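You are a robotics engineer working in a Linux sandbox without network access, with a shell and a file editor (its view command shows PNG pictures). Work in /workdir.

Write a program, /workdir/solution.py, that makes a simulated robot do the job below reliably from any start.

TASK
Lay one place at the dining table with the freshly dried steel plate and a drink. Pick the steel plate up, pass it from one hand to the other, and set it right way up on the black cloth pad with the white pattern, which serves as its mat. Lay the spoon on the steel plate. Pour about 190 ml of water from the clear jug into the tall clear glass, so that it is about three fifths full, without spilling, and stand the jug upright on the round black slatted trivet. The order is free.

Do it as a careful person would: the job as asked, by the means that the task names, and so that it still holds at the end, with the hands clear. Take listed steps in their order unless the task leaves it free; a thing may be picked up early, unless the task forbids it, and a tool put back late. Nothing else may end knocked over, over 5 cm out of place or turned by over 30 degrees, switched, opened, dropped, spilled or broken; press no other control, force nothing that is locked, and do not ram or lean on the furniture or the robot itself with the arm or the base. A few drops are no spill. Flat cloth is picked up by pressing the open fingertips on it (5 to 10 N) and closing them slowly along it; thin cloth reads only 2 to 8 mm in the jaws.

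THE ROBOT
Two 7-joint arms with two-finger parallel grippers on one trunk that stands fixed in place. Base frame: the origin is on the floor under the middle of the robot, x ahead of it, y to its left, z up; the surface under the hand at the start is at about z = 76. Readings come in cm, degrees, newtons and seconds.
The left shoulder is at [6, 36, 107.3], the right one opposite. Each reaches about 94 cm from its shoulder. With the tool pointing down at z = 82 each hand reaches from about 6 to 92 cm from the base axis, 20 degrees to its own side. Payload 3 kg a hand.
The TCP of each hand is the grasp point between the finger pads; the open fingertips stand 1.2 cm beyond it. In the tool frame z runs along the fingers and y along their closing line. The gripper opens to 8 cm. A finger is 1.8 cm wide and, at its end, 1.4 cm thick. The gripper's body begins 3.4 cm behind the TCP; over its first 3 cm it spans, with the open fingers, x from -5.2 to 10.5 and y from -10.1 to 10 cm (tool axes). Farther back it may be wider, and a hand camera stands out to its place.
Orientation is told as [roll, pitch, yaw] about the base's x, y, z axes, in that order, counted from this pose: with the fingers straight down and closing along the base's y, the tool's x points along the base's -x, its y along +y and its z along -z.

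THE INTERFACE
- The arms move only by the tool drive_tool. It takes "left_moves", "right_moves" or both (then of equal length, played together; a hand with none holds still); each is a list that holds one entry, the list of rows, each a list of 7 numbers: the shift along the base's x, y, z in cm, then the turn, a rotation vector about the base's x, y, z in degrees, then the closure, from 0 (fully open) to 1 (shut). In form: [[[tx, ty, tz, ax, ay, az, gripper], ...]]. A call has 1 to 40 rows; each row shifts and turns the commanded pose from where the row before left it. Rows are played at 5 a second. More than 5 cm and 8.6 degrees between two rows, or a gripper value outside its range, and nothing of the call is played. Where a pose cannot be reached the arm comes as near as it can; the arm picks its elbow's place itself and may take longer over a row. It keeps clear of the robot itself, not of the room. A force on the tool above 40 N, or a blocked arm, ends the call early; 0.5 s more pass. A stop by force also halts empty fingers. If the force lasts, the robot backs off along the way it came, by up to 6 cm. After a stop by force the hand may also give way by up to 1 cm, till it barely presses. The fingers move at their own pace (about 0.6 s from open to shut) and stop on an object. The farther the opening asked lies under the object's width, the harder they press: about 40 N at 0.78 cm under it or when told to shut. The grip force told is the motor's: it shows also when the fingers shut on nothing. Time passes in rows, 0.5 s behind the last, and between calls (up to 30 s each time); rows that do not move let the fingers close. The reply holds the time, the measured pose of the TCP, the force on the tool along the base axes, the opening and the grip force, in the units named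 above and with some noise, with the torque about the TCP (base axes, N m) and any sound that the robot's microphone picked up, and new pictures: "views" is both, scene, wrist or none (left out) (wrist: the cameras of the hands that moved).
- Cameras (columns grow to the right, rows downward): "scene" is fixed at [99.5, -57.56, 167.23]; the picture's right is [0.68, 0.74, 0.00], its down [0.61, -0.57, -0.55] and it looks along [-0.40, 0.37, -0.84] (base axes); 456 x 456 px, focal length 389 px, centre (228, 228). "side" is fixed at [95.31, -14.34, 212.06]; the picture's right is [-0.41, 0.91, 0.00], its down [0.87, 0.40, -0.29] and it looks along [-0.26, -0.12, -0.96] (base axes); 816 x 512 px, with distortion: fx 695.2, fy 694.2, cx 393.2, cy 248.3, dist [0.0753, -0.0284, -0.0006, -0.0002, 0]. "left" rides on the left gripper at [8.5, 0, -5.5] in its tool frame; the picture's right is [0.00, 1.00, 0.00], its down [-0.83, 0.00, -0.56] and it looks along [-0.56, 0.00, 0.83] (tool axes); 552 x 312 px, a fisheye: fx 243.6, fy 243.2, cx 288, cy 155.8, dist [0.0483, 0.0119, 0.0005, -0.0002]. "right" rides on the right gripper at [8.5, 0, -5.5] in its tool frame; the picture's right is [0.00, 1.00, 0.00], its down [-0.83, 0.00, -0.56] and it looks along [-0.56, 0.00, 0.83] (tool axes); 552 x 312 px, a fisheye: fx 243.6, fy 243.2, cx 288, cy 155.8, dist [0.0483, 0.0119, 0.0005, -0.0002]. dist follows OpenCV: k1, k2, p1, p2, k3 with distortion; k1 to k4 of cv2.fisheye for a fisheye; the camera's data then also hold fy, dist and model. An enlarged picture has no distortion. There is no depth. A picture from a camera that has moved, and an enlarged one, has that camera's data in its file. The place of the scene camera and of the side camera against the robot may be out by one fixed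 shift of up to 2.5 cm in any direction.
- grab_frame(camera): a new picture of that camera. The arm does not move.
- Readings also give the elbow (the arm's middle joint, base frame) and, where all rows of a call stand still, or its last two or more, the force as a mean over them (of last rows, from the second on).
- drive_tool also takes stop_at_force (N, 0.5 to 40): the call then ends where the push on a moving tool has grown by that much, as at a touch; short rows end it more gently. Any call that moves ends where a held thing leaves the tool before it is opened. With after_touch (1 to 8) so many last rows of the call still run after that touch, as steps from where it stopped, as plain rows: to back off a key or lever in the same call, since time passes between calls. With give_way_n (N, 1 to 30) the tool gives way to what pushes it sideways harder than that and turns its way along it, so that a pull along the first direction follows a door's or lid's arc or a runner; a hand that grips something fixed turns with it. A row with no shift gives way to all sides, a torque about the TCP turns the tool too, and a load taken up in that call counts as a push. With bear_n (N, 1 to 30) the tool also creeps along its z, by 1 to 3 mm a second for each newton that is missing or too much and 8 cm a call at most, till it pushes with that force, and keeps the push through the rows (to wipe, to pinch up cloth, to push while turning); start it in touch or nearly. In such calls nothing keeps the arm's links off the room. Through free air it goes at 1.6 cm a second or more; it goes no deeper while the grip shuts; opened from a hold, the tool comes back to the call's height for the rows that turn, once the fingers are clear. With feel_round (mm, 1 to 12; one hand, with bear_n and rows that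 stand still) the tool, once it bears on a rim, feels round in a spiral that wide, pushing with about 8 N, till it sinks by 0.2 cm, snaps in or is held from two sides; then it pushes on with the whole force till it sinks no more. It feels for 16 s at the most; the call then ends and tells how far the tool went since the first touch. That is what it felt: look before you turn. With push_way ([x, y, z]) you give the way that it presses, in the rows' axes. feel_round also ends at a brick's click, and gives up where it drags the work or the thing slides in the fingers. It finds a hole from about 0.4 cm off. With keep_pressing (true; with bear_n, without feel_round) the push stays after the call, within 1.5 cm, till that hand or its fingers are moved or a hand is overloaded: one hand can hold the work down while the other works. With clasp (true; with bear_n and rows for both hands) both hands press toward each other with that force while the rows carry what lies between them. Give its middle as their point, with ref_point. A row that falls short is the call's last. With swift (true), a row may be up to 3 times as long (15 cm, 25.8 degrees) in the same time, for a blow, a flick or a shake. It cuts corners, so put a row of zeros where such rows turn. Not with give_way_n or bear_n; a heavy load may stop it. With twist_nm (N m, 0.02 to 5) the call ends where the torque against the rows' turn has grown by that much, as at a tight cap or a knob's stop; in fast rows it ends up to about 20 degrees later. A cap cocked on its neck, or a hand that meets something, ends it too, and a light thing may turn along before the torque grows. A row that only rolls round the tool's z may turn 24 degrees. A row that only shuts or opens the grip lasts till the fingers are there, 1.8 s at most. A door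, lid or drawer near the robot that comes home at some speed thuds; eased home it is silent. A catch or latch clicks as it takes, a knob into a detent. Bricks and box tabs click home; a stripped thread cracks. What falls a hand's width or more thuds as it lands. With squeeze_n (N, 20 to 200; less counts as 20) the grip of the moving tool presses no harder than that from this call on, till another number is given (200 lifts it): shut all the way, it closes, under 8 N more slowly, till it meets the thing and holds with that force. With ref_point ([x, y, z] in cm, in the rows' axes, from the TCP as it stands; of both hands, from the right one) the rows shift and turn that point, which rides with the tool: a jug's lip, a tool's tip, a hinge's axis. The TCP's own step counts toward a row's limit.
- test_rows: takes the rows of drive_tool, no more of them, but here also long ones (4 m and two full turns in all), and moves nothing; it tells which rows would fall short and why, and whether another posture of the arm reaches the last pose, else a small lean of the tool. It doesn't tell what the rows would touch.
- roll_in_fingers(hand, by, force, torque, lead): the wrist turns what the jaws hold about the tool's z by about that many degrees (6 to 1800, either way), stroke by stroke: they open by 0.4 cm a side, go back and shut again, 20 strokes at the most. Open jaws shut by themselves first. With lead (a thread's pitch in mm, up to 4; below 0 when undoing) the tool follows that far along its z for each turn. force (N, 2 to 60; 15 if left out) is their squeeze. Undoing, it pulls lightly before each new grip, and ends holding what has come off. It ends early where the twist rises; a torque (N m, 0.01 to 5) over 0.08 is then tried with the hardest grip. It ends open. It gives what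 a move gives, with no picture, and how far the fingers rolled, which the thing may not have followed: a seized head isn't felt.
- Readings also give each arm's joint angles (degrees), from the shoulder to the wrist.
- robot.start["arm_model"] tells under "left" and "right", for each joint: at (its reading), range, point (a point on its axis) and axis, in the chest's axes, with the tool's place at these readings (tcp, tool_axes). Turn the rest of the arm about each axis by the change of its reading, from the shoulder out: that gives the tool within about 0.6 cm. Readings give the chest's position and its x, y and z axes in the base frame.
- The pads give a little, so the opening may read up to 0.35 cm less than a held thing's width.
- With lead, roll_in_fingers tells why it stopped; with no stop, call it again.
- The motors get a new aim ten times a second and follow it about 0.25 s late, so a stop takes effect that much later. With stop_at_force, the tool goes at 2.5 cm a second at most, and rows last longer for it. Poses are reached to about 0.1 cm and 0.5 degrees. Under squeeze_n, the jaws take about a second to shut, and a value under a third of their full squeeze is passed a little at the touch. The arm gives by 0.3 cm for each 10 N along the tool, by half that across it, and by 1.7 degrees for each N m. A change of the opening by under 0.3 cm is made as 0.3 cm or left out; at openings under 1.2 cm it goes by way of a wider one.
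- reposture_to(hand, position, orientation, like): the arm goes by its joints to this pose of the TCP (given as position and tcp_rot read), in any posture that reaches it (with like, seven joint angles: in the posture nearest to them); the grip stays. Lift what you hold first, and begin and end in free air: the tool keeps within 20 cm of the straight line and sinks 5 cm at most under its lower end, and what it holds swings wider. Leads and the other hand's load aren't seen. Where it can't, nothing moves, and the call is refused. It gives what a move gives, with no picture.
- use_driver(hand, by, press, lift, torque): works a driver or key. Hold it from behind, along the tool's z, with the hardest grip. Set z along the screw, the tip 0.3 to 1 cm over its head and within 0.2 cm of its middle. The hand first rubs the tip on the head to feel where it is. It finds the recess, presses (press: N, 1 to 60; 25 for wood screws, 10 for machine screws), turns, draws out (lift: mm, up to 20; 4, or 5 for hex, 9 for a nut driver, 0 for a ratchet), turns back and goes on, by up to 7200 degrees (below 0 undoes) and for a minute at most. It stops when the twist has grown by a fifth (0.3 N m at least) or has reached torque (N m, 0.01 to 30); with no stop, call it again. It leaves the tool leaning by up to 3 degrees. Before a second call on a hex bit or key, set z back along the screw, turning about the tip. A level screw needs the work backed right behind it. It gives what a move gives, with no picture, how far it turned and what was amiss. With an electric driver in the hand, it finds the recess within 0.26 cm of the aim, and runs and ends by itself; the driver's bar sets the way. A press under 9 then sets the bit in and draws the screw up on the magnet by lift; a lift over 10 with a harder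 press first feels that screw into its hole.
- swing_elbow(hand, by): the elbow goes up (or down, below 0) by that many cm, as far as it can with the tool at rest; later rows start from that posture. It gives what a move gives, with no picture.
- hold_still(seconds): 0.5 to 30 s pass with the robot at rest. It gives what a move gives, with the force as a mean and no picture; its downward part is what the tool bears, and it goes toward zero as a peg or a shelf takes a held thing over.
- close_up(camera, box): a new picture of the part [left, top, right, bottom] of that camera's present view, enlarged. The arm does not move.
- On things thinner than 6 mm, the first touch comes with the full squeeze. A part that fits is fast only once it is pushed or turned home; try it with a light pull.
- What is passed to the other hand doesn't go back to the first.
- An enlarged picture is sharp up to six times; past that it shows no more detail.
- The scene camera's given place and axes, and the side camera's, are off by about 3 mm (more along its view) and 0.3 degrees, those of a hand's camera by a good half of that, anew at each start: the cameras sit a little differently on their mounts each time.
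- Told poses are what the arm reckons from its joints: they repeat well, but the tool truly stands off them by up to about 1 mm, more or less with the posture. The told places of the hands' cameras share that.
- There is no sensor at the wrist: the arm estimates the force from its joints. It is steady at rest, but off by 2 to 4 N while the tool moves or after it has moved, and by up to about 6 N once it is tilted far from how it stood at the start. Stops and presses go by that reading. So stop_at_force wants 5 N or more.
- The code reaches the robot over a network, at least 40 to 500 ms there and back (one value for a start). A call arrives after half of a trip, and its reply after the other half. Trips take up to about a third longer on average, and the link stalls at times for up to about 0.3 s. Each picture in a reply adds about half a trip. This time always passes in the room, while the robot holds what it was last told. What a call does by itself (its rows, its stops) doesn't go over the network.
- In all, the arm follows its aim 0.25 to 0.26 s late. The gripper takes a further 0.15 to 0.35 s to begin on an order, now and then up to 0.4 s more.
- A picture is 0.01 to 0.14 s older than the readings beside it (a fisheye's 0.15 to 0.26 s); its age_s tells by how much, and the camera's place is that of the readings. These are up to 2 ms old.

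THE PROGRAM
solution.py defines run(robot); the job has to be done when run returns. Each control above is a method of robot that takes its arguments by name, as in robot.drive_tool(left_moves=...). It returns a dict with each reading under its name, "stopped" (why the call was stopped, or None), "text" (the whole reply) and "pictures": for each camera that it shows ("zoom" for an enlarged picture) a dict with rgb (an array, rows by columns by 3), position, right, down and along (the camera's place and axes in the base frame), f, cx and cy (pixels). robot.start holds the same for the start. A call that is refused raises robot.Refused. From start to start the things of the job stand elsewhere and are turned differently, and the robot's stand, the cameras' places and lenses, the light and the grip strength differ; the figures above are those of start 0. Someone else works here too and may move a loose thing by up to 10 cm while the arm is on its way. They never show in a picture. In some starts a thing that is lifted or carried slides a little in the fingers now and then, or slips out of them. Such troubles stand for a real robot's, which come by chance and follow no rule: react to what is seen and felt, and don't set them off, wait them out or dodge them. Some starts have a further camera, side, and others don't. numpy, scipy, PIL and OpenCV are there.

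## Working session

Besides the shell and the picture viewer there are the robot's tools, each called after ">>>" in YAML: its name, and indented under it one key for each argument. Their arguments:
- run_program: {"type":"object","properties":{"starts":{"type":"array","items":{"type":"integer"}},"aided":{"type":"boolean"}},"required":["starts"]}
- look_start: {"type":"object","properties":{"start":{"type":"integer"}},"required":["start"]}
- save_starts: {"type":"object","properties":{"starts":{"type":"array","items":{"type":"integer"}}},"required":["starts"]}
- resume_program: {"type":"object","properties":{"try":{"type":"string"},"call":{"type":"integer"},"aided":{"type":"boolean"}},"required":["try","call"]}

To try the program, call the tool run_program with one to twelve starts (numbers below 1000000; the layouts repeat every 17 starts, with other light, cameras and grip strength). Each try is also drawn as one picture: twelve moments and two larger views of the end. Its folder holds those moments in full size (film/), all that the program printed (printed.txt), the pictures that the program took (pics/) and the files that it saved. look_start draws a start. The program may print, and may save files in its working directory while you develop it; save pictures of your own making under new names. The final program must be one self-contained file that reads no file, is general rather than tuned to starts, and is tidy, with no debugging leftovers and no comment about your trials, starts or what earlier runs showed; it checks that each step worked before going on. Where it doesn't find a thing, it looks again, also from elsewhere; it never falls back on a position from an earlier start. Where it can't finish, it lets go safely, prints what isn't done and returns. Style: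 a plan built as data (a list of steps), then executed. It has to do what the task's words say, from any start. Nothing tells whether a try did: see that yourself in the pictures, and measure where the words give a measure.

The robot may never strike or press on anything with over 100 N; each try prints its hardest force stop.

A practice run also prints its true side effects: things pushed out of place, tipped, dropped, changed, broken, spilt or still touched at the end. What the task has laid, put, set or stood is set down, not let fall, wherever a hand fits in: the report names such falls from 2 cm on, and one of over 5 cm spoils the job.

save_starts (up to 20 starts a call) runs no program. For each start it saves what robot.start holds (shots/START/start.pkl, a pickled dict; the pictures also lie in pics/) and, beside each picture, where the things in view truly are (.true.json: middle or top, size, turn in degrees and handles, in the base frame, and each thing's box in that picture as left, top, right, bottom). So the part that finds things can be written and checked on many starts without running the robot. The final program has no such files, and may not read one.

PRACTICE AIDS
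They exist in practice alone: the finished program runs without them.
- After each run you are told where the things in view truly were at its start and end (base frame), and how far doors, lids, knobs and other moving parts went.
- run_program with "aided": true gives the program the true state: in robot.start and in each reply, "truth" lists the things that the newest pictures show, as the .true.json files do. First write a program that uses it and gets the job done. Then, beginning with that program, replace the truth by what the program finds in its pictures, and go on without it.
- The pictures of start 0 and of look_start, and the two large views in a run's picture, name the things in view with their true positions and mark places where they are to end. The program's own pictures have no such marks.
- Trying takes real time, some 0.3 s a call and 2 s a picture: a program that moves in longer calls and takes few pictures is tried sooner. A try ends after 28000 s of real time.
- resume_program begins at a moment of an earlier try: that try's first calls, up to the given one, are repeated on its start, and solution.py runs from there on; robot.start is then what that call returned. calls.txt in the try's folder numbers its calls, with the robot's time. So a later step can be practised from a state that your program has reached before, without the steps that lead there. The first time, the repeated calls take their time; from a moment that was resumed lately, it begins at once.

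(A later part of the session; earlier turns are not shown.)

>>> run_program:
  starts: [0]
  aided: true

```text
start 0: the program ran to its end; ended at 12 s after 13 calls; force stops 0; side effects: none; picture: runs/002_start0/film.png
truly, at the start (base frame, cm): steel plate middle [53.5, -45.0, 77.4], turned -175.0 degrees; pot holder middle [48.5, -17.9, 76.9]; spoon middle [70.0, -2.0, 76.8], turned -90.0 degrees; water jug middle [78.0, -52.4, 86.5], turned -90.0 degrees; tall glass middle [80.4, -32.2, 82.3], turned -107.0 degrees; trivet middle [88.6, -17.2, 76.9], turned -178.0 degrees
truly, at the end (base frame, cm): steel plate middle [53.5, -45.0, 77.4], turned -175.0 degrees; pot holder middle [48.5, -17.9, 76.9]; spoon middle [70.0, -2.0, 76.8], turned -90.0 degrees; water jug middle [78.0, -52.4, 86.5], turned -90.0 degrees; tall glass middle [80.4, -32.2, 82.3], turned -107.0 degrees; trivet middle [88.6, -17.2, 76.9], turned -178.0 degrees
0.0, 1.0, 0.0], [0.0, 0.0, 1.0]]
time: 6.8
left_position: [48.43, 2.85, 120.02]
left_tcp_rot: [0.0, 0.0, 0.0]
left_contact_force: [0.0, 0.0, 0.0]
left_mean force: [0.0, 0.05, -0.01]
left_torque: [-0.01, 0.0, 0.0]
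left_gripper_width: 8.01
left_gripper_force: 0.2
left_joint angles: [31.0, -4.5, 6.7, 104.7, 0.5, 79.8, 37.6]
left_elbow: [10.38, 32.21, 139.39]
right_position: [48.87, -39.88, 122.7]
right_tcp_rot: [0.0, 0.1, -0.1]
right_contact_force: [-0.2, 0.2, 0.0]
right_mean force: [-0.24, 0.26, 0.1]
right_torque: [0.09, 0.03, -0.03]
right_gripper_width: 0.0
right_gripper_force: 29.0
right_joint angles: [-2.7, -23.1, -2.0, 119.7, -0.8, 83.5, -4.3]
right_elbow: [1.18, -36.11, 139.6]
right joints allow a turn about the tool's z of: [130.0, -260.0]
chest position: [-0.01, -0.0, 107.3]
chest axes: [[1.0, 0.0, 0.0], [0.0, 1.0, 0.0], [0.0, 0.0, 1.0]]
time: 9.2
left_position: [48.43, 2.85, 120.02]
left_tcp_rot: [0.0, 0.0, 0.0]
left_contact_force: [0.0, 0.0, 0.0]
left_mean force: [0.0, 0.05, 0.0]
left_torque: [-0.01, -0.01, 0.0]
left_gripper_width: 8.01
left_gripper_force: 0.0
left_joint angles: [31.1, -4.5, 6.7, 104.7, 0.5, 79.8, 37.6]
left_elbow: [10.38, 32.21, 139.39]
right_position: [48.87, -39.88, 122.7]
right_tcp_rot: [0.0, 0.1, -0.1]
right_contact_force: [-0.2, 0.3, 0.1]
right_mean force: [-0.25, 0.26, 0.08]
right_torque: [0.08, 0.02, -0.02]
right_gripper_width: 7.98
right_gripper_force: 0.0
right_joint angles: [-2.7, -23.1, -2.0, 119.7, -0.8, 83.5, -4.3]
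right_elbow: [1.18, -36.11, 139.6]
right joints allow a turn about the tool's z of: [130.0, -260.0]
chest position: [-0.01, -0.0, 107.3]
chest axes: [[1.0, 0.0, 0.0], [0.0, 1.0, 0.0], [0.0, 0.0, 1.0]]
time: 12.2
left_position: [48.43, 2.86, 120.02]
left_tcp_rot: [0.0, 0.0, 0.0]
left_contact_force: [0.0, 0.1, 0.0]
left_mean force: [0.0, 0.07, -0.01]
left_torque: [0.0, 0.0, 0.0]
left_gripper_width: 8.01
left_gripper_force: 0.0
left_joint angles: [31.0, -4.5, 6.7, 104.7, 0.5, 79.8, 37.6]
left_elbow: [10.38, 32.21, 139.39]
right_position: [48.87, -39.88, 122.7]
right_tcp_rot: [0.0, 0.1, -0.1]
right_contact_force: [-0.2, 0.2, 0.1]
right_mean force: [-0.24, 0.25, 0.08]
right_torque: [0.08, 0.02, -0.02]
right_gripper_width: 0.0
right_gripper_force: 30.7
right_joint angles: [-2.7, -23.1, -2.0, 119.7, -0.8, 83.5, -4.3]
right_elbow: [1.18, -36.11, 139.6]
right joints allow a turn about the tool's z of: [130.0, -260.0]
chest position: [-0.01, -0.0, 107.3]
chest axes: [[1.0, 0.0, 0.0], [0.0, 1.0, 0.0], [0.0, 0.0, 1.0]]
```

```bash
cd /workdir; ls -R runs | head -60; head -c 9000 runs/002_start0/printed.txt; cat runs/002_start0/calls.txt
```

```text
runs:
002_start0

runs/002_start0:
calls.txt
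film
film.png
pics
printed.txt
solution.py

runs/002_start0/film:
00_0s.png
01_0s.png
02_7s.png
03_7s.png
04_7s.png
05_7s.png
06_12s.png
07_12s.png
08_12s.png
09_12s.png
10_12s.png
11_12s.png

runs/002_start0/pics:
000_left.json
000_left.png
000_right.json
000_right.png
000_scene.json
000_scene.png
000_side.json
000_side.png
001_zoom.json
001_zoom.png
002_zoom.json
002_zoom.png
003_zoom.json
003_zoom.png
004_zoom.json
004_zoom.png
005_zoom.json
005_zoom.png
006_zoom.json
006_zoom.png
007_right.json
007_right.png
/workdir/runs/002_start0 ['.link', 'solution.py', 'printed.txt', 'pics'] 3.13.15 (main, Aug  5 2026, 12:25:43) [GCC 15.3.0]
[{'name': 'steel plate', 'centre': [53.5, -45.0, 77.4], 'size': [23.0, 23.0, 2.7], 'yaw': -175.0, 'tilt': 0, 'foot_top_z': [76.0, 78.7]}, {'name': 'pot holder', 'centre': [48.5, -17.9, 76.9], 'corners': [[57.0, -20.0, 76.3], [55.5, -12.9, 76.6], [41.6, -13.7, 76.5], [41.7, -25.0, 76.5]], 'top_z': 77.9}, {'name': 'spoon', 'centre': [70.0, -2.0, 76.8], 'size': [17.7, 4.0, 1.7], 'yaw': -90.0, 'tilt': 0, 'foot_top_z': [75.9, 77.7]}, {'name': 'water jug', 'centre': [78.0, -52.4, 86.5], 'size': [17.5, 11.9, 21.0], 'yaw': -90.0, 'tilt': 0, 'foot_top_z': [76.0, 97.0], 'handles': [[78.0, -60.5, 89.4]]}, {'name': 'tall glass', 'centre': [80.4, -32.2, 82.3], 'size': [6.8, 6.6, 12.5], 'yaw': -107.0, 'tilt': 0, 'foot_top_z': [76.0, 88.5]}, {'name': 'trivet', 'centre': [88.6, -17.2, 76.9], 'size': [18.0, 18.0, 1.8], 'yaw': -178.0, 'tilt': 0, 'foot_top_z': [76.0, 77.8]}]
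['Refused', 'start']
scene [115, 315, 215, 415] 4.56 times; it has an f, cx and cy of its own {'position': array([ 99.5 , -57.56, 167.23]), 'right': array([0.6777, 0.7354, 0.    ]), 'down': array([ 0.6147, -0.5665, -0.5488]), 'along': array([-0.4036,  0.3719, -0.836 ]), 'f': 1773.0, 'cx': 515.3, 'cy': -396.7, 'age_s': 0.033, 'rgb': (456, 456, 3)}
scene [80, 235, 190, 345] 4.15 times; it has an f, cx and cy of its own {'position': array([ 99.5 , -57.56, 167.23]), 'right': array([0.6777, 0.7354, 0.    ]), 'down': array([ 0.6147, -0.5665, -0.5488]), 'along': array([-0.4036,  0.3719, -0.836 ]), 'f': 1611.8, 'cx': 613.5, 'cy': -29.0, 'age_s': 0.034, 'rgb': (456, 456, 3)}
scene [215, 280, 285, 350] 6.51 times; it has an f, cx and cy of its own {'position': array([ 99.5 , -57.56, 167.23]), 'right': array([0.6777, 0.7354, 0.    ]), 'down': array([ 0.6147, -0.5665, -0.5488]), 'along': array([-0.4036,  0.3719, -0.836 ]), 'f': 2532.9, 'cx': 84.7, 'cy': -338.7, 'age_s': 0.025, 'rgb': (456, 456, 3)}
scene [260, 195, 330, 265] 6.51 times; it has an f, cx and cy of its own {'position': array([ 99.5 , -57.56, 167.23]), 'right': array([0.6777, 0.7354, 0.    ]), 'down': array([ 0.6147, -0.5665, -0.5488]), 'along': array([-0.4036,  0.3719, -0.836 ]), 'f': 2532.9, 'cx': -208.5, 'cy': 215.0, 'age_s': 0.049, 'rgb': (456, 456, 3)}
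side [180, 220, 300, 340] 4.25 times; it has an f, cx and cy of its own {'position': array([ 95.31, -14.34, 212.06]), 'right': array([-0.4143,  0.9101,  0.    ]), 'down': array([ 0.8723,  0.3971, -0.2853]), 'along': array([-0.2596, -0.1182, -0.9585]), 'f': 2957.0, 'cx': 1055.9, 'cy': 120.2, 'age_s': 0.049, 'rgb': (510, 816, 3)}
right [175, 140, 295, 260] 4.09 times; it has an f, cx and cy of its own {'position': array([ 40.37, -39.81, 125.26]), 'right': array([ 9.0e-04,  1.0e+00, -2.8e-03]), 'down': array([8.279e-01, 8.000e-04, 5.610e-01]), 'along': array([ 0.561 , -0.0028, -0.8279]), 'f': 997.0, 'cx': 521.3, 'cy': 69.3, 'age_s': 0.212, 'rgb': (552, 552, 3)}
time: 2.4
left_position: [48.43, 2.85, 120.02]
left_tcp_rot: [0.0, 0.0, 0.0]
left_contact_force: [0.0, 0.0, 0.0]
left_torque: [0.0, 0.0, 0.0]
left_gripper_width: 8.01
left_gripper_force: 0.0
left_joint angles: [31.0, -4.5, 6.7, 104.7, 0.5, 79.8, 37.6]
left_elbow: [10.38, 32.21, 139.39]
right_position: [48.87, -39.88, 122.71]
right_tcp_rot: [0.0, 0.0, -0.1]
right_contact_force: [-0.1, 0.3, 0.2]
right_torque: [0.08, 0.03, -0.02]
right_gripper_width: 8.01
right_gripper_force: 0.1
right_joint angles: [-2.7, -23.1, -2.0, 119.7, -0.8, 83.5, -4.3]
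right_elbow: [1.18, -36.11, 139.6]
right joints allow a turn about the tool's z of: [130.0, -260.0]
chest position: [-0.01, -0.0, 107.3]
chest axes: [[1.0, 0.0, 0.0], [0.0, 1.0, 0.0], [0.0, 0.0, 1.0]]
dict_keys(['stopped', 'text', 'time', 'left_position', 'left_tcp_rot', 'left_contact_force', 'left_torque', 'left_gripper_width', 'left_gripper_force', 'left_joint angles', 'left_elbow', 'right_position', 'right_tcp_rot', 'right_contact_force', 'right_torque', 'right_gripper_width', 'right_gripper_force', 'right_joint angles', 'right_elbow', "right joints allow a turn about the tool's z of", 'chest position', 'chest axes', 'truth', 'pictures'])
{'stopped': None, 'text': 'every row is in reach', 'every row is in reach': '', 'truth': [{'name': 'steel plate', 'centre': [53.5, -45.0, 77.4], 'size': [23.0, 23.0, 2.7], 'yaw': -175.0, 'tilt': 0, 'foot_top_z': [76.0, 78.7]}, {'name': 'pot holder', 'centre': [48.5, -17.9, 76.9], 'corners': [[57.0, -20.0, 76.3], [55.5, -12.9, 76.6], [41.6, -13.7, 76.5], [41.7, -25.0, 76.5]], 'top_z': 77.9}, {'name': 'spoon', 'centre': [70.0, -2.0, 76.8], 'size': [17.7, 4.0, 1.7], 'yaw': -90.0, 'tilt': 0, 'foot_top_z': [75.9, 77.7]}, {'name': 'water jug', 'centre': [78.0, -52.4, 86.5], 'size': [17.5, 11.9, 21.0], 'yaw': -90.0, 'tilt': 0, 'foot_top_z': [76.0, 97.0], 'handles': [[78.0, -60.5, 89.4]]}, {'name': 'tall glass', 'centre': [80.4, -32.2, 82.3], 'size': [6.8, 6.6, 12.5], 'yaw': -107.0, 'tilt': 0, 'foot_top_z': [76.0, 88.5]}, {'name': 'trivet', 'centre': [88.6, -17.2, 76.9], 'size': [18.0, 18.0, 1.8], 'yaw': -178.0, 'tilt': 0, 'foot_top_z': [76.0, 77.8]}], 'pictures': {}}
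{'stopped': None, 'text': 'right hand would fall short: row 1 (row 1: the arm is stretched; short by 20.7 cm and 27.0 degrees; no clear posture reaches the last pose from here)', 'right hand would fall short': 'row 1 (row 1: the arm is stretched; short by 20.7 cm and 27.0 degrees; no clear posture reaches the last pose from here)', 'truth': [{'name': 'steel plate', 'centre': [53.5, -45.0, 77.4], 'size': [23.0, 23.0, 2.7], 'yaw': -175.0, 'tilt': 0, 'foot_top_z': [76.0, 78.7]}, {'name': 'pot holder', 'centre': [48.5, -17.9, 76.9], 'corners': [[57.0, -20.0, 76.3], [55.5, -12.9, 76.6], [41.6, -13.7, 76.5], [41.7, -25.0, 76.5]], 'top_z': 77.9}, {'name': 'spoon', 'centre': [70.0, -2.0, 76.8], 'size': [17.7, 4.0, 1.7], 'yaw': -90.0, 'tilt': 0, 'foot_top_z': [75.9, 77.7]}, {'name': 'water jug', 'centre': [78.0, -52.4, 86.5], 'size': [17.5, 11.9, 21.0], 'yaw': -90.0, 'tilt': 0, 'foot_top_z': [76.0, 97.0], 'handles': [[78.0, -60.5, 89.4]]}, {'name': 'tall glass', 'centre': [80.4, -32.2, 82.3], 'size': [6.8, 6.6, 12.5], 'yaw': -107.0, 'tilt': 0, 'foot_top_z': [76.0, 88.5]}, {'name': 'trivet', 'centre': [88.6, -17.2, 76.9], 'size': [18.0, 18.0, 1.8], 'yaw': -178.0, 'tilt': 0, 'foot_top_z': [76.0, 77.8]}], 'pictures': {}}
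time: 4.4
left_position: [48.43, 2.86, 120.02]
left_tcp_rot: [0.0, 0.0, 0.0]
left_contact_force: [0.0, 0.0, 0.0]
left_mean force: [0.02, 0.02, -0.01]
left_torque: [0.0, 0.0, -0.01]
left_gripper_width: 8.01
left_gripper_force: 0.0
left_joint angles: [31.0, -4.5, 6.7, 104.7, 0.5, 79.8, 37.6]
left_elbow: [10.38, 32.21, 139.39]
right_position: [48.87, -39.88, 122.7]
right_tcp_rot: [0.0, 0.1, -0.1]
right_contact_force: [-0.3, 0.4, 0.3]
right_mean force: [-0.26, 0.29, 0.1]
right_torque: [0.07, 0.02, -0.01]
right_gripper_width: 8.01
right_gripper_force: 0.0
right_joint angles: [-2.7, -23.1, -2.0, 119.7, -0.8, 83.5, -4.3]
right_elbow: [1.18, -36.11, 139.6]
chest position: [-0.01, -0.0, 107.3]
chest axes: [[1.0, 0.0, 0.0], [0.0, 1.0, 0.0], [0.0, 0.0, 1.0]]
time: 6.8
left_position: [48.43, 2.85, 120.02]
left_tcp_rot: [0.0, 0.0, 0.0]
left_contact_force: [0.0, 0.0, 0.0]
left_mean force: [0.0, 0.05, -0.01]
left_torque: [-0.01, 0.0, 0.0]
left_gripper_width: 8.01
left_gripper_force: 0.2
left_joint angles: [31.0, -4.5, 6.7, 104.7, 0.5, 79.8, 37.6]
left_elbow: [10.38, 32.21, 139.39]
right_position: [48.87, -39.88, 122.7]
right_tcp_rot: [0.0, 0.1, -0.1]
right_contact_force: [-0.2, 0.2, 0.0]
right_mean force: [-0.24, 0.26, 0.1]
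right_torque: [0.09, 0.03, -0.03]
right_gripper_width: 0.0
right_gripper_force: 29.0
right_joint angles: [-2.7, -23.1, -2.0, 119.7, -0.8, 83.5, -4.3]
right_elbow: [1.18, -36.11, 139.6]
right joints allow a turn about the tool's z of: [130.0, -260.0]
chest position: [-0.01, -0.0, 107.3]
chest axes: [[1.0, 0.0, 0.0], [0.0, 1.0, 0.0], [0.0, 0.0, 1.0]]
time: 9.2
left_position: [48.43, 2.85, 120.02]
left_tcp_rot: [0.0, 0.0, 0.0]
left_contact_force: [0.0, 0.0, 0.0]
left_mean force: [0.0, 0.05, 0.0]
left_torque: [-0.01, -0.01, 0.0]
left_gripper_width: 8.01
left_gripper_force: 0.0
left_joint angles: [31.1, -4.5, 6.7, 104.7, 0.5, 79.8, 37.6]
left_elbow: [10.38, 32.21, 139.39]
right_position: [48.87, -39.88, 122.7]
right_tcp_rot: [0.0, 0.1, -0.1]
right_contact_force: [-0.2, 0.3, 0.1]
right_mean force: [-0.25, 0.26, 0.08]
right_torque: [0.08, 0.02, -0.02]
right_gripper_width: 7.98
right_gripper_force: 0.0
right_joint angles: [-2.7, -23.1, -2.0, 119.7, -0.8, 83.5, -4.3]
right_elbow: [1.18, -36.11, 139.6]
right joints allow a turn about the tool's z of: [130.0, -260.0]
chest position: [-0.01, -0.0, 107.3]
chest axes: [[1.0, 0.0, 0.0], [0.0, 1.0, 0.0], [0.0, 0.0, 1.0]]
time: 12.2
left_position: [48.43, 2.86, 120.02]
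left_tcp_rot: [0.0, 0.0, 0.0]
left_contact_force: [0.0, 0.1, 0.0]
left_mean force: [0.0, 0.07, -0.01]
left_torque: [0.0, 0.0, 0.0]
left_gripper_width: 8.01
le1 0.1 s close_up
2 0.3 s close_up
3 0.5 s close_up
4 0.7 s close_up
5 0.9 s close_up
6 1.1 s close_up
7 2.4 s drive_tool
8 2.6 s test_rows
9 2.7 s test_rows
10 4.4 s hold_still
11 6.8 s drive_tool
12 9.2 s drive_tool
13 12.2 s drive_tool
```

```bash
cd /workdir; cat > /workdir/mont.py <<'E'
import sys
from PIL import Image, ImageDraw
def mont(files,out,cols=3,h=None,label=True):
    ims=[Image.open(f).convert('RGB') if isinstance(f,str) else Image.fromarray(f) for f in files]
    if h: ims=[i.resize((int(i.width*h/i.height),h),Image.LANCZOS) for i in ims]
    w=max(i.width for i in ims); hh=max(i.height for i in ims)
    rows=(len(ims)+cols-1)//cols
    W=Image.new('RGB',(w*min(cols,len(ims)),hh*rows))
    for k,i in enumerate(ims):
        if label and isinstance(files[k],str): ImageDraw.Draw(i).text((3,3),files[k].split('/')[-1],fill=(255,0,0))
        W.paste(i,((k%cols)*w,(k//cols)*hh))
    W.save(out)
if __name__=='__main__':
    mont(sys.argv[4:],sys.argv[1],int(sys.argv[2]),int(sys.argv[3]) or None)
E
python3 mont.py /tmp/v/a.png 3 0 runs/002_start0/pics/00[1-46]_zoom.png
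```

```text
(no output)
```

View /tmp/v/a.png

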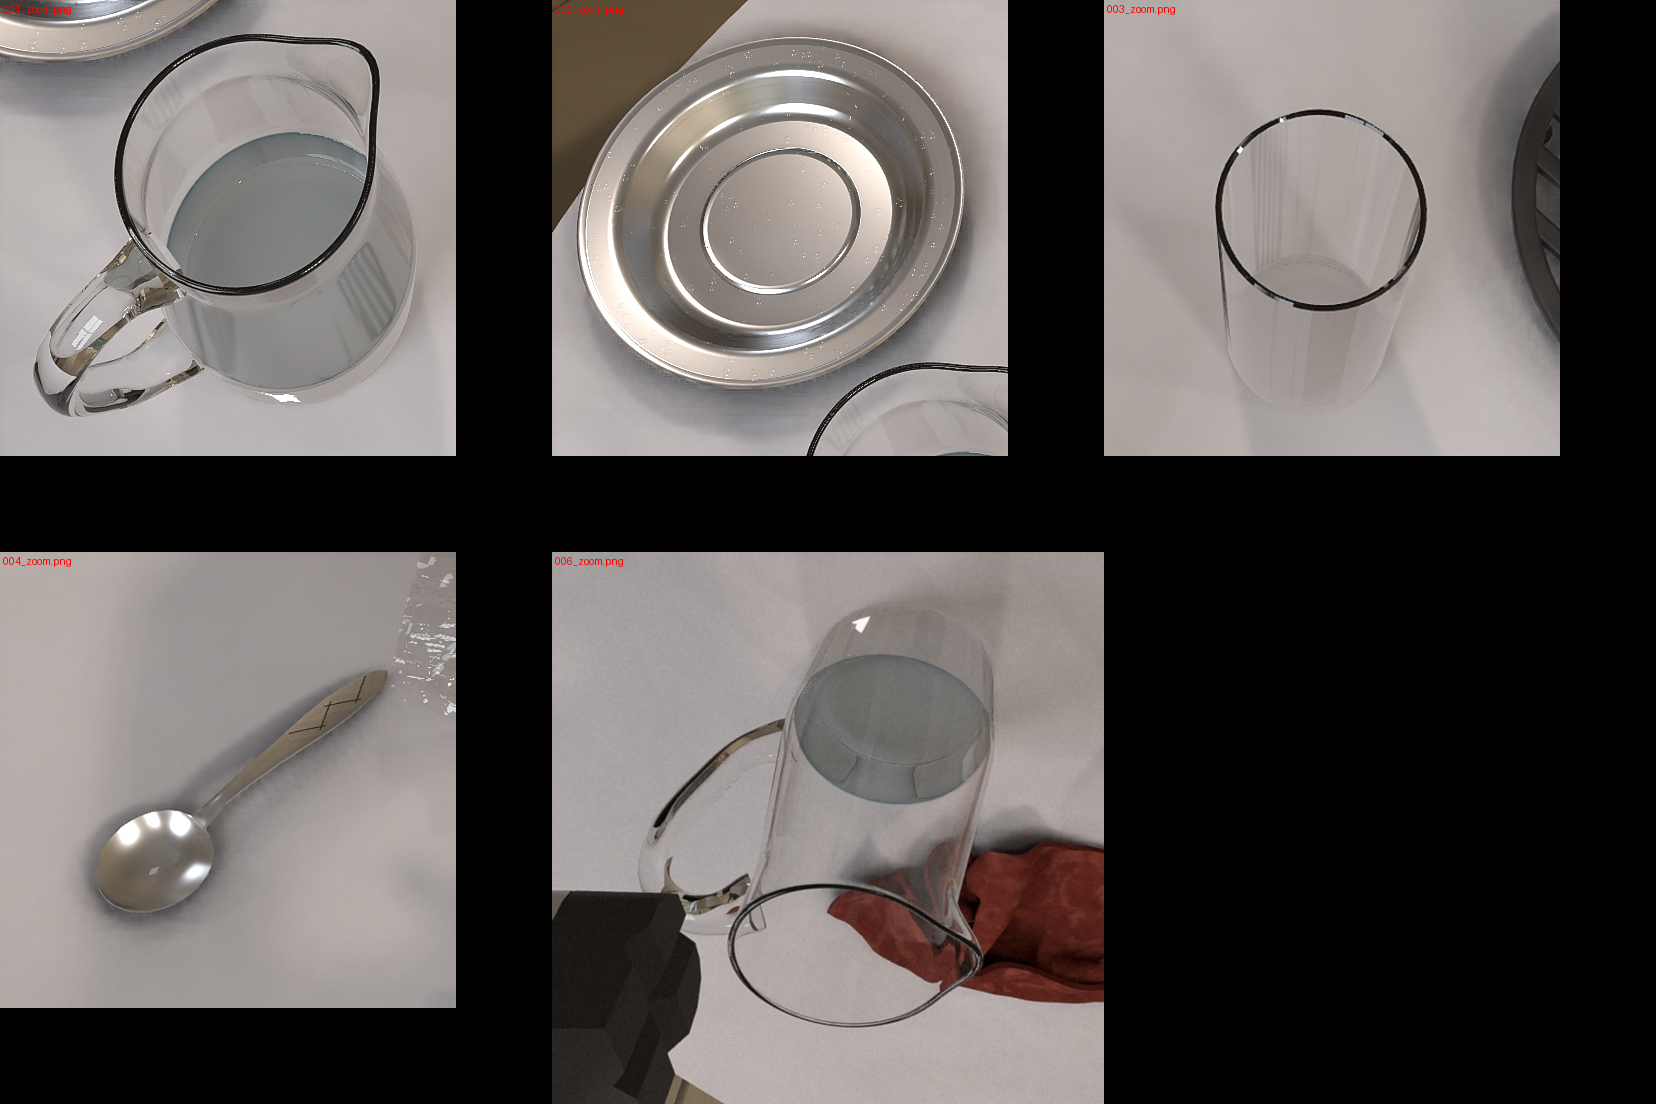

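```bash
mkdir -p /workdir/dev; cd /workdir; cat > dev/lib0.py <<'E'
import numpy as np, cv2, json, pickle
from scipy.spatial.transform import Rotation as Rot
R0=np.diag([-1.,1,-1])
def A(*v): return np.array(v,float)
def unit(v): v=np.asarray(v,float); return v/np.linalg.norm(v)
def rot(axis,deg): return Rot.from_rotvec(unit(axis)*np.radians(deg)).as_matrix()
def rpy2R(r): return Rot.from_euler('xyz',r,degrees=True).as_matrix()@R0
def R2rpy(R): return Rot.from_matrix(R@R0).as_euler('xyz',degrees=True)
def frame(z,x):
    z=unit(z); x=unit(np.asarray(x,float)-np.dot(x,z)*z); return np.c_[x,np.cross(z,x),z]
class Cam:
    def __init__(s,p):
        s.rgb=p.get('rgb'); s.pos=np.array(p['position'],float); s.R=np.array([p['right'],p['down'],p['along']],float)
        s.fx=p['f']; s.fy=p.get('fy',p['f']); s.cx=p['cx']; s.cy=p['cy']; s.model=p.get('model'); s.dist=np.array(p.get('dist',[0]*5),float)
    def project(s,P):
        P=np.asarray(P,float); c=(P-s.pos)@s.R.T; x,y,z=c[...,0],c[...,1],c[...,2]
        if s.model=='fisheye':
            r=np.hypot(x,y)+1e-9; t=np.arctan2(r,z); k=s.dist; t2=t*t
            d=t*(1+t2*(k[0]+t2*(k[1]+t2*(k[2]+t2*k[3]))))/r; u,v=x*d,y*d
        else:
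            u,v=x/z,y/z
            if s.model=='radial':
                k=s.dist; r2=u*u+v*v; g=1+r2*(k[0]+r2*(k[1]+r2*k[4]))
                u,v=u*g+2*k[2]*u*v+k[3]*(r2+2*u*u), v*g+k[2]*(r2+2*v*v)+2*k[3]*u*v
        return np.stack([u*s.fx+s.cx,v*s.fy+s.cy],-1)
    def ray(s,uv):
        uv=np.asarray(uv,float); u=(uv[...,0]-s.cx)/s.fx; v=(uv[...,1]-s.cy)/s.fy
        if s.model=='fisheye':
            d=np.hypot(u,v)+1e-9; t=d.copy(); k=s.dist
            for _ in range(12):
                t2=t*t; t=d/(1+t2*(k[0]+t2*(k[1]+t2*(k[2]+t2*k[3]))))
            c=np.stack([u/d*np.sin(t),v/d*np.sin(t),np.cos(t)],-1)
        else:
            if s.model=='radial':
                k=s.dist;u0,v0=u,v
                for _ in range(8):
                    r2=u*u+v*v; g=1+r2*(k[0]+r2*(k[1]+r2*k[4])); u,v=u0/g,v0/g
            c=np.stack([u,v,np.ones_like(u)],-1)
        w=c@s.R; return w/np.linalg.norm(w,axis=-1,keepdims=True)
    def on_plane(s,uv,p0,n):
        d=s.ray(uv); t=np.dot(np.asarray(p0)-s.pos,n)/(d@np.asarray(n,float)); return s.pos+d*t[...,None]
    def plane_view(s,o,ex,ey,w,h,res):
        gx,gy=np.meshgrid((np.arange(int(w/res))+.5)*res,(np.arange(int(h/res))+.5)*res)
        P=np.asarray(o,float)+gx[...,None]*np.asarray(ex,float)+gy[...,None]*np.asarray(ey,float)
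        uv=s.project(P).astype(np.float32)-0.5
        return cv2.remap(s.rgb,uv[...,0],uv[...,1],cv2.INTER_LINEAR)
def load(path):
    from PIL import Image
    p=json.load(open(path.replace('.png','.json'))); p['rgb']=np.array(Image.open(path).convert('RGB')); return Cam(p)
CAM_P=A(8.5,0,-5.5); CAM_Z=A(-.561,0,.828); CAM_D=A(-.828,0,-.561)
def look_pose(eye,target,up):
    a=unit(np.asarray(target,float)-eye); d=unit(np.asarray(up,float)-np.dot(up,a)*a); r=np.cross(d,a)
    R=np.c_[r,d,a]@np.c_[A(0,1,0),unit(CAM_D),unit(CAM_Z)].T
    R=Rot.from_matrix(R).as_matrix()
    return np.asarray(eye,float)-R@CAM_P,R
class Bot:
    def __init__(s,robot):
        s.r=robot; s.last=robot.start; s.g={h:0. if robot.start[h+'_gripper_width']>7.5 else 1. for h in('left','right')}
        s.cmd={h:s.pose(h) for h in('left','right')}
    def pose(s,h): return np.array(s.last[h+'_position']),rpy2R(s.last[h+'_tcp_rot'])
    def sync(s,h): s.cmd[h]=s.pose(h)
    def show(s,h,tag=''):
        r=s.last; print(tag,h,'t',r['time'],r[h+'_position'],r[h+'_tcp_rot'],'F',r.get(h+'_mean force',r[h+'_contact_force']),'T',r[h+'_torque'],'w',r[h+'_gripper_width'],r[h+'_gripper_force'],'q',r[h+'_joint angles'],r['stopped'] or '', [l for l in r['text'].split('\n') if not l.startswith(('left_','right_','time','chest','left joints','right joints'))] or '')
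    def drive(s,h,rows,**kw):
        for i in range(0,len(rows),40):
            s.last=s.r.drive_tool(**{h+'_moves':[[[float(x) for x in r] for r in rows[i:i+40]]]},**kw)
            if s.last['stopped']: s.sync(h); return False
        return True
    def move(s,h,p,R=None,v=3.,w=6.,ref=None,**kw):
        p0,Rs=s.cmd[h]; R=Rs if R is None else R; p=np.asarray(p,float)
        rv=Rot.from_matrix(R@Rs.T).as_rotvec(degrees=True)
        n=int(max(1,np.ceil(np.linalg.norm(p-p0)/v),np.ceil(np.linalg.norm(rv)/w)))
        s.cmd[h]=(p,R)
        return s.drive(h,[[*((p-p0)/n),*(rv/n),s.g[h]]]*n,**kw)
    def path(s,h,poses,**kw):
        rows=[];p0,Rs=s.cmd[h]
        for p,R in poses:
            rows.append([*(p-p0),*Rot.from_matrix(R@Rs.T).as_rotvec(degrees=True),s.g[h]]); p0,Rs=p,R
        s.cmd[h]=(p0,Rs); return s.drive(h,rows,**kw)
    def grip(s,h,g,n=3,**kw):
        s.g[h]=g; return s.drive(h,[[0,0,0,0,0,0,g]]*n,**kw)
    def zoom(s,cam,box): return Cam(s.r.close_up(camera=cam,box=[int(b) for b in box])['pictures']['zoom'])
    def grab(s,cam): return Cam(s.r.grab_frame(camera=cam)['pictures'][cam])
    def zoom_at(s,cam,P,half):
        c=s.grab(cam) if cam in('left','right') else Cam(s.r.start['pictures'][cam])
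        u,v=c.project(P); H,W=c.rgb.shape[:2]
        return s.zoom(cam,[max(0,u-half),max(0,v-half),min(W,u+half),min(H,v+half)])
def truth(r): return {t['name']:t for t in r['truth']}
E
cat > solution.py <<'E'
import sys; sys.path.insert(0,'/workdir/dev')
from lib0 import *
def run(robot):
    b=Bot(robot); T=truth(robot.start)
    J=A(*T['water jug']['centre']); G=A(*T['tall glass']['centre']); P=A(*T['steel plate']['centre'])
    for eye,tg,half in [(A(J[0]-32,J[1],90),A(J[0],J[1],87),110),(A(J[0]-32,J[1]-8,90),A(J[0],J[1]-6,89),60),(A(G[0]-28,G[1],86),A(G[0],G[1],82.3),70),(A(P[0]-32,P[1],84),A(P[0],P[1],77.4),120)]:
        p,R=look_pose(eye,tg,[0,0,1])
        if eye[0]<30: b.move('right',b.cmd['right'][0]+A(-10,0,12))
        b.move('right',p,R); b.show('right'); b.zoom_at('right',tg,half)
    b.move('right',A(55,-45,115),R0)
    for eye,tg,half in [(A(P[0],P[1],108),P,120),(A(J[0],J[1]-3,122),A(J[0]+.01,J[1]-3,97),110),(A(70,-12,110),A(70.01,-2,76),80)]:
        p,R=look_pose(eye,tg,[1,0,0])
        if tg[1]>-5: b.move('left',A(48,35,120))
        b.move('right',p,R); b.show('right'); b.zoom_at('right',tg,half)
E
```

```text
(no output)
```

>>> run_program:
  starts: [0]
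  aided: true

```text
start 0: the program ran to its end; ended at 30 s after 24 calls; force stops 0; side effects: none; picture: runs/003_start0/film.png
truly, at the start (base frame, cm): steel plate middle [53.5, -45.0, 77.4], turned -175.0 degrees; pot holder middle [48.5, -17.9, 76.9]; spoon middle [70.0, -2.0, 76.8], turned -90.0 degrees; water jug middle [78.0, -52.4, 86.5], turned -90.0 degrees; tall glass middle [80.4, -32.2, 82.3], turned -107.0 degrees; trivet middle [88.6, -17.2, 76.9], turned -178.0 degrees
truly, at the end (base frame, cm): steel plate middle [53.5, -45.0, 77.4], turned -175.0 degrees; pot holder middle [48.5, -17.9, 76.9]; spoon middle [70.0, -2.0, 76.8], turned -90.0 degrees; water jug middle [78.0, -52.4, 86.5], turned -90.0 degrees; tall glass middle [80.4, -32.2, 82.3], turned -107.0 degrees; trivet middle [88.6, -17.2, 76.9], turned -178.0 degrees; lid middle [84.9, -2.6, 77.1], turned -44.0 degrees; toothpick tube middle [86.3, -1.1, 77.1], turned -44.0 degrees
 right t 3.3 [55.62, -52.39, 93.01] [-0.3, -50.5, 0.5] F [-0.4, 3.2, 0.9] T [-0.24, 0.14, -0.18] w 8.01 0.0 q [86.4, -37.5, -106.7, 154.8, 11.8, -32.8, -52.1]  
 right t 5.0 [55.4, -59.8, 93.61] [-0.5, -54.0, 4.0] F [-0.9, 2.3, 1.7] T [-0.15, 0.15, -0.11] w 8.01 0.1 q [74.1, -45.4, -106.8, 149.9, 0.1, -22.9, -57.8]  
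 right t 6.8 [57.27, -52.08, 92.37] [0.3, -52.6, 2.6] F [0.0, 2.5, 2.0] T [-0.26, 0.4, -0.11] w 8.01 0.0 q [90.6, -39.2, -112.8, 152.3, 2.4, -32.8, -47.6]  ['right hand out of reach, approached as far as the arm can: row 3 (row 3: joint 6 at its end (1 is at the shoulder); short by 0.6 cm and 0.0 degrees)']
 right t 13.4 [26.49, -64.9, 89.67] [0.6, -48.6, 2.5] F [-0.2, 3.1, 0.5] T [-0.43, 0.14, -0.08] w 8.01 0.0 q [0.0, -33.6, -72.4, 168.3, 58.3, 17.8, -131.1]  
 right t 18.8 [52.42, -64.91, 102.37] [2.9, 29.9, 1.5] F [-0.6, 1.2, 0.9] T [0.07, -0.08, 0.09] w 8.01 0.0 q [-26.6, 19.5, -1.2, 97.3, -11.1, 91.1, -25.9]  
 right t 21.6 [63.43, -69.51, 108.55] [3.0, 29.7, 1.6] F [0.0, 0.0, -0.1] T [0.18, -0.1, 0.09] w 8.01 0.1 q [-24.8, 58.6, -4.5, 23.2, -9.5, 125.5, -32.6]  ['right hand out of reach, approached as far as the arm can: row 5 (row 5: the arm is stretched; short by 0.3 cm and 0.0 degrees)']
 right t 29.2 [55.35, -23.39, 96.98] [21.5, 28.1, 11.0] F [-1.0, 0.4, 0.0] T [0.1, -0.03, 0.1] w 8.01 0.1 q [-4.4, 17.0, 12.2, 110.9, 16.9, 81.5, -4.1]
```

```bash
cd /workdir; python3 mont.py /tmp/v/a.png 3 0 runs/003_start0/pics/*_zoom.png
```

```text
(no output)
```

View /tmp/v/a.png

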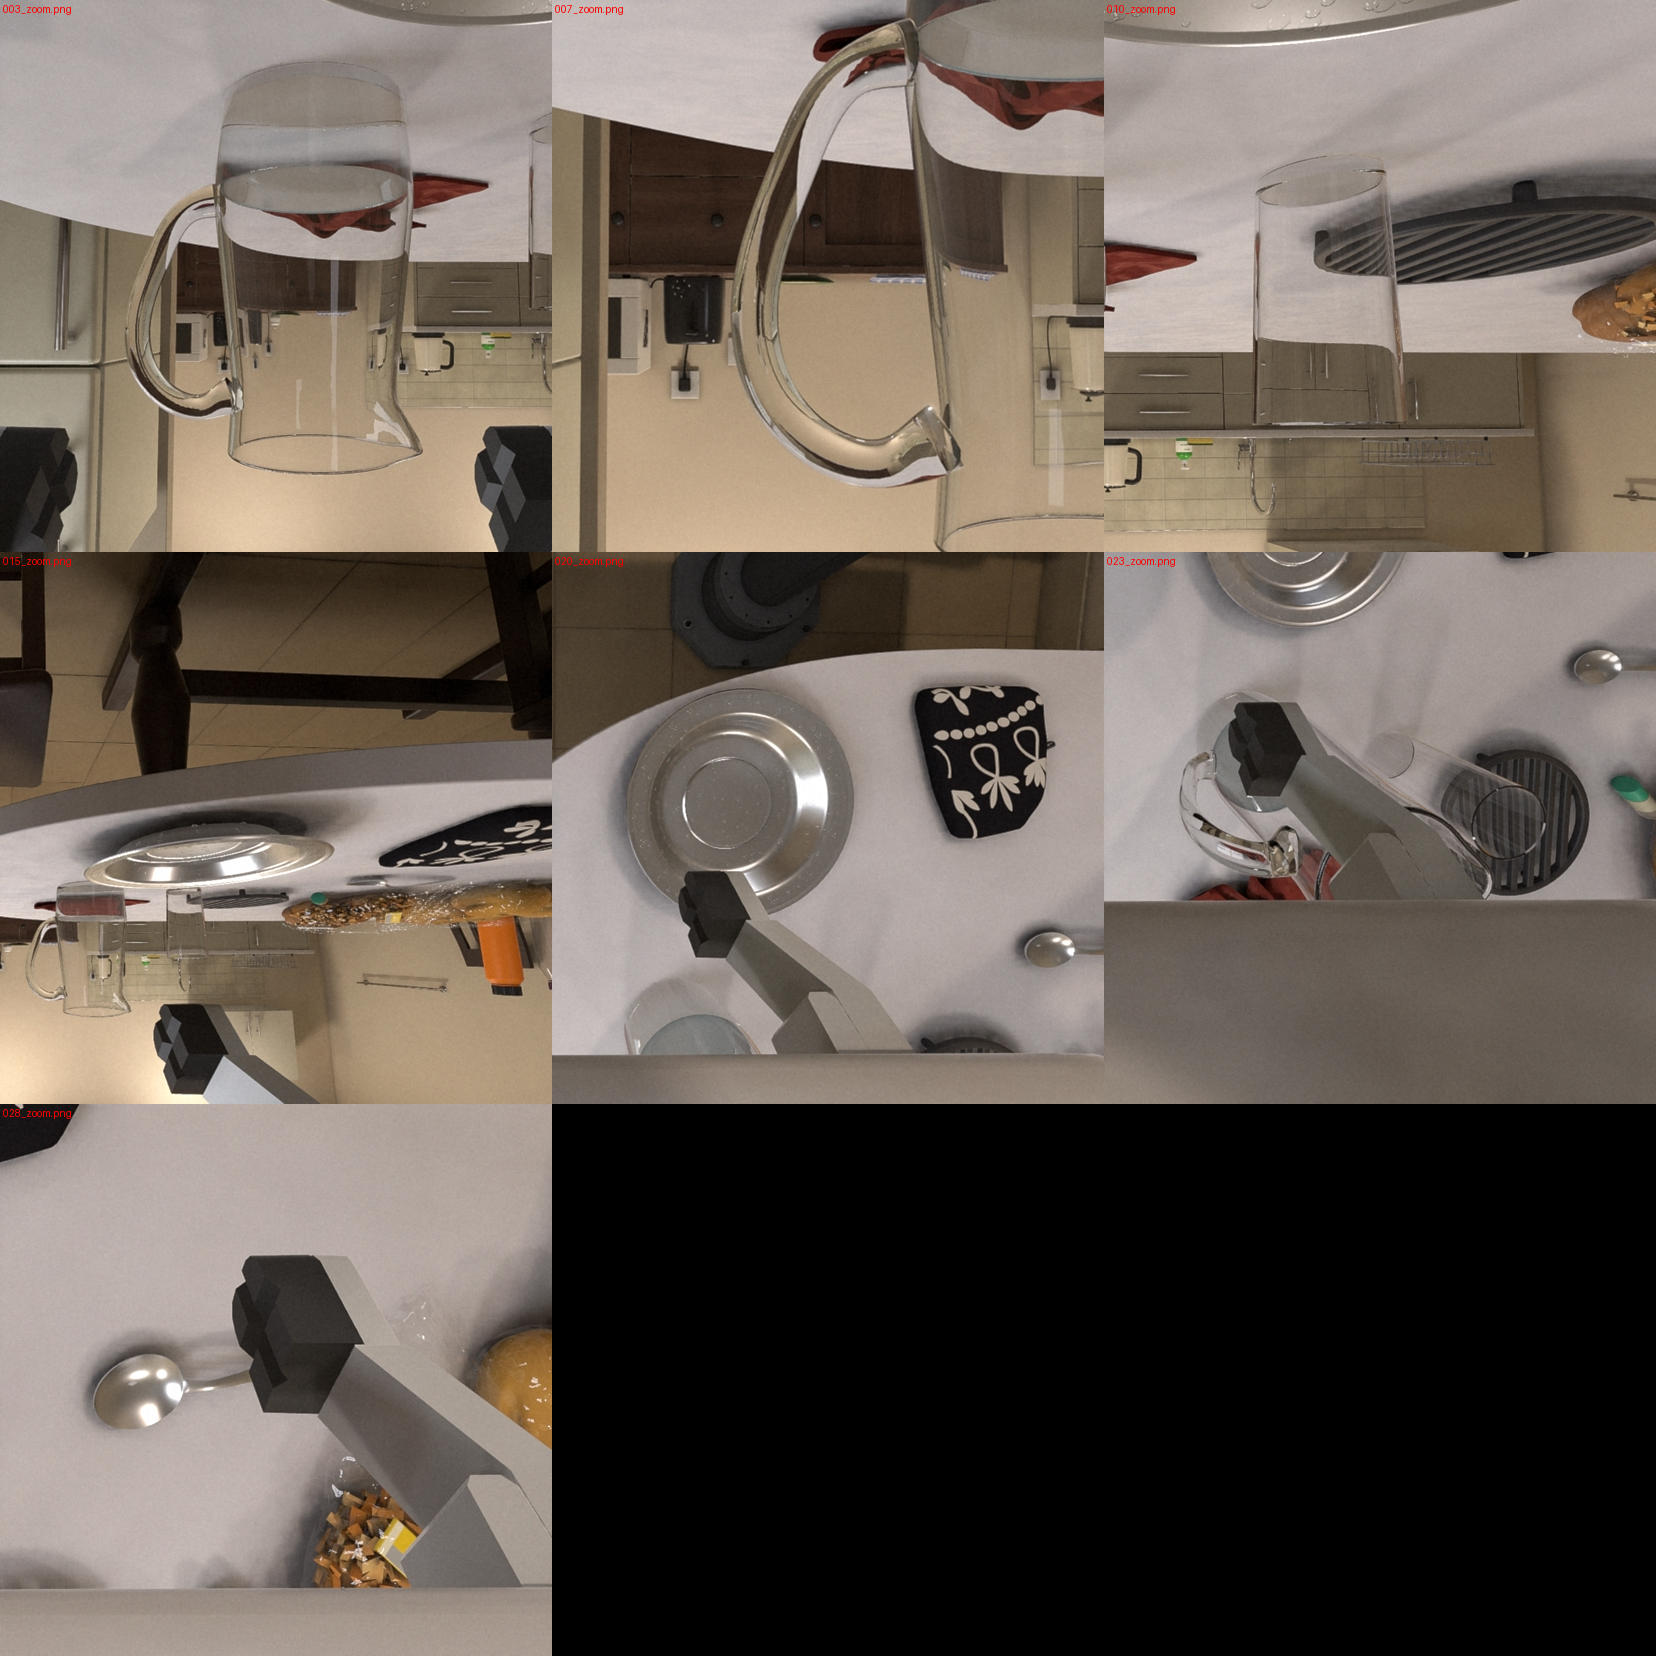

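```bash
cd /workdir; cat > dev/rect.py <<'E'
import sys; sys.path.insert(0,'/workdir/dev')
from lib0 import *
from PIL import Image
def grid(im,o0,o1,s0,s1,res,step=1):
    im=im.copy(); H,W=im.shape[:2]
    for k in range(-200,200,step):
        x=int((k-o0)*s0/res)
        if 0<=x<W:
            im[::4,x]=(255,0,0) if k%5==0 else (0,0,255); cv2.putText(im,str(k),(x+1,10),0,.35,(255,255,0),1)
        y=int((k-o1)*s1/res)
        if 0<=y<H:
            im[y,::4]=(255,0,0) if k%5==0 else (0,0,255); cv2.putText(im,str(k),(0,y),0,.35,(255,255,0),1)
    return im
if __name__=='__main__':
    c=load('runs/003_start0/pics/003_zoom.png'); res=.025
    a=grid(c.plane_view([78,-52.4-11,99],[0,1,0],[0,0,-1],22,25,res),-11,23,1,-1,res)
    c=load('runs/003_start0/pics/010_zoom.png')
    b=grid(c.plane_view([80.4,-32.2-6,99],[0,1,0],[0,0,-1],12,25,res),-6,23,1,-1,res)
    Image.fromarray(np.hstack([a,b])).save('/tmp/v/a.png')
E
python3 dev/rect.py
```

```text
(no output)
```

View /tmp/v/a.png

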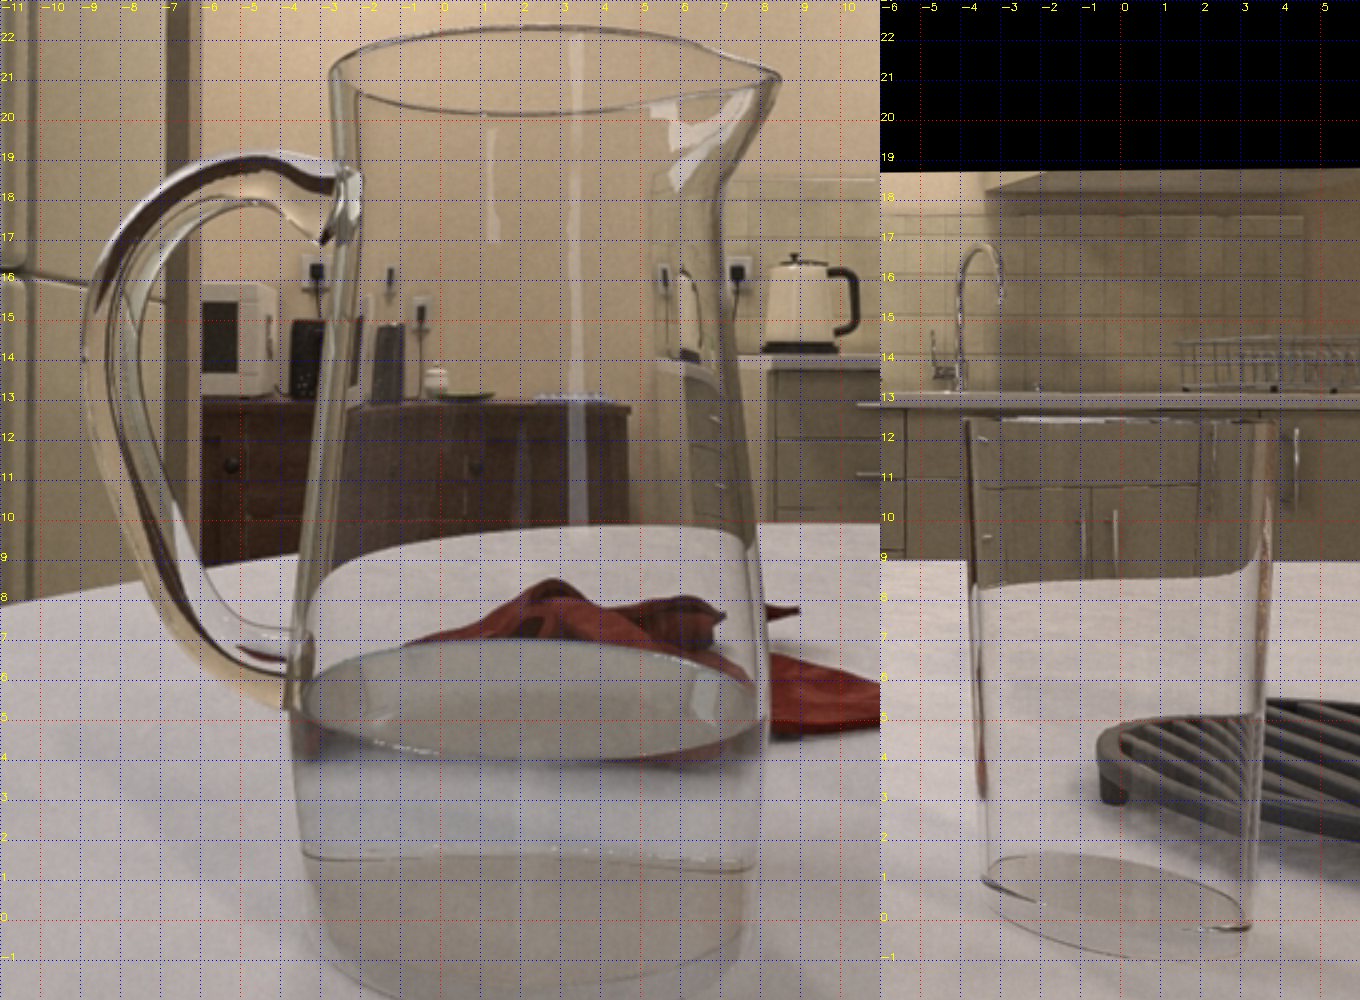

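```bash
cd /workdir; python3 - <<'E'
s=open('dev/lib0.py').read()
s=s.replace("if s.last['stopped']: s.sync(h); return False","if s.last['stopped'] or 'out of reach' in s.last['text']: s.sync(h); return False")
open('dev/lib0.py','w').write(s)
E
cat > solution.py <<'E'
import sys; sys.path.insert(0,'/workdir/dev')
from lib0 import *
def run(robot):
    b=Bot(robot); T=truth(robot.start); h='right'
    def jug():
        t=truth(b.r.grab_frame(camera='scene'))['water jug']; print('   jug',t['centre'],t['yaw'],t['tilt'],t['foot_top_z']); return t
    for (r,z,pitch) in [(6.9,18.2,90),(9.0,17,45),(10.3,13.8,25)]:
        t=jug(); u=A(np.cos(np.radians(t['yaw'])),np.sin(np.radians(t['yaw'])),0); J=A(*t['centre'][:2],76)-2.2*u
        a=np.radians(pitch); zt=-u*np.cos(a)+A(0,0,-np.sin(a)); R=frame(zt,u*np.sin(a)+A(0,0,-np.cos(a)))
        p=J+u*r+A(0,0,z)
        b.g[h]=.4
        b.move(h,p-zt*8,R); b.move(h,p,R,v=1.5); b.show(h,'at')
        b.grip(h,1,5); b.show(h,'grip'); b.grab(h)
        b.move(h,p+A(0,0,5),v=.5); b.last=robot.hold_still(seconds=1); b.show(h,'lift'); jug(); b.grab(h)
        b.last=robot.hold_still(seconds=8); b.show(h,'hold'); jug()
        b.move(h,p,v=.5); b.grip(h,.4,5); b.show(h,'open'); b.move(h,p-zt*8)
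    jug()
E
```

```text
(no output)
```

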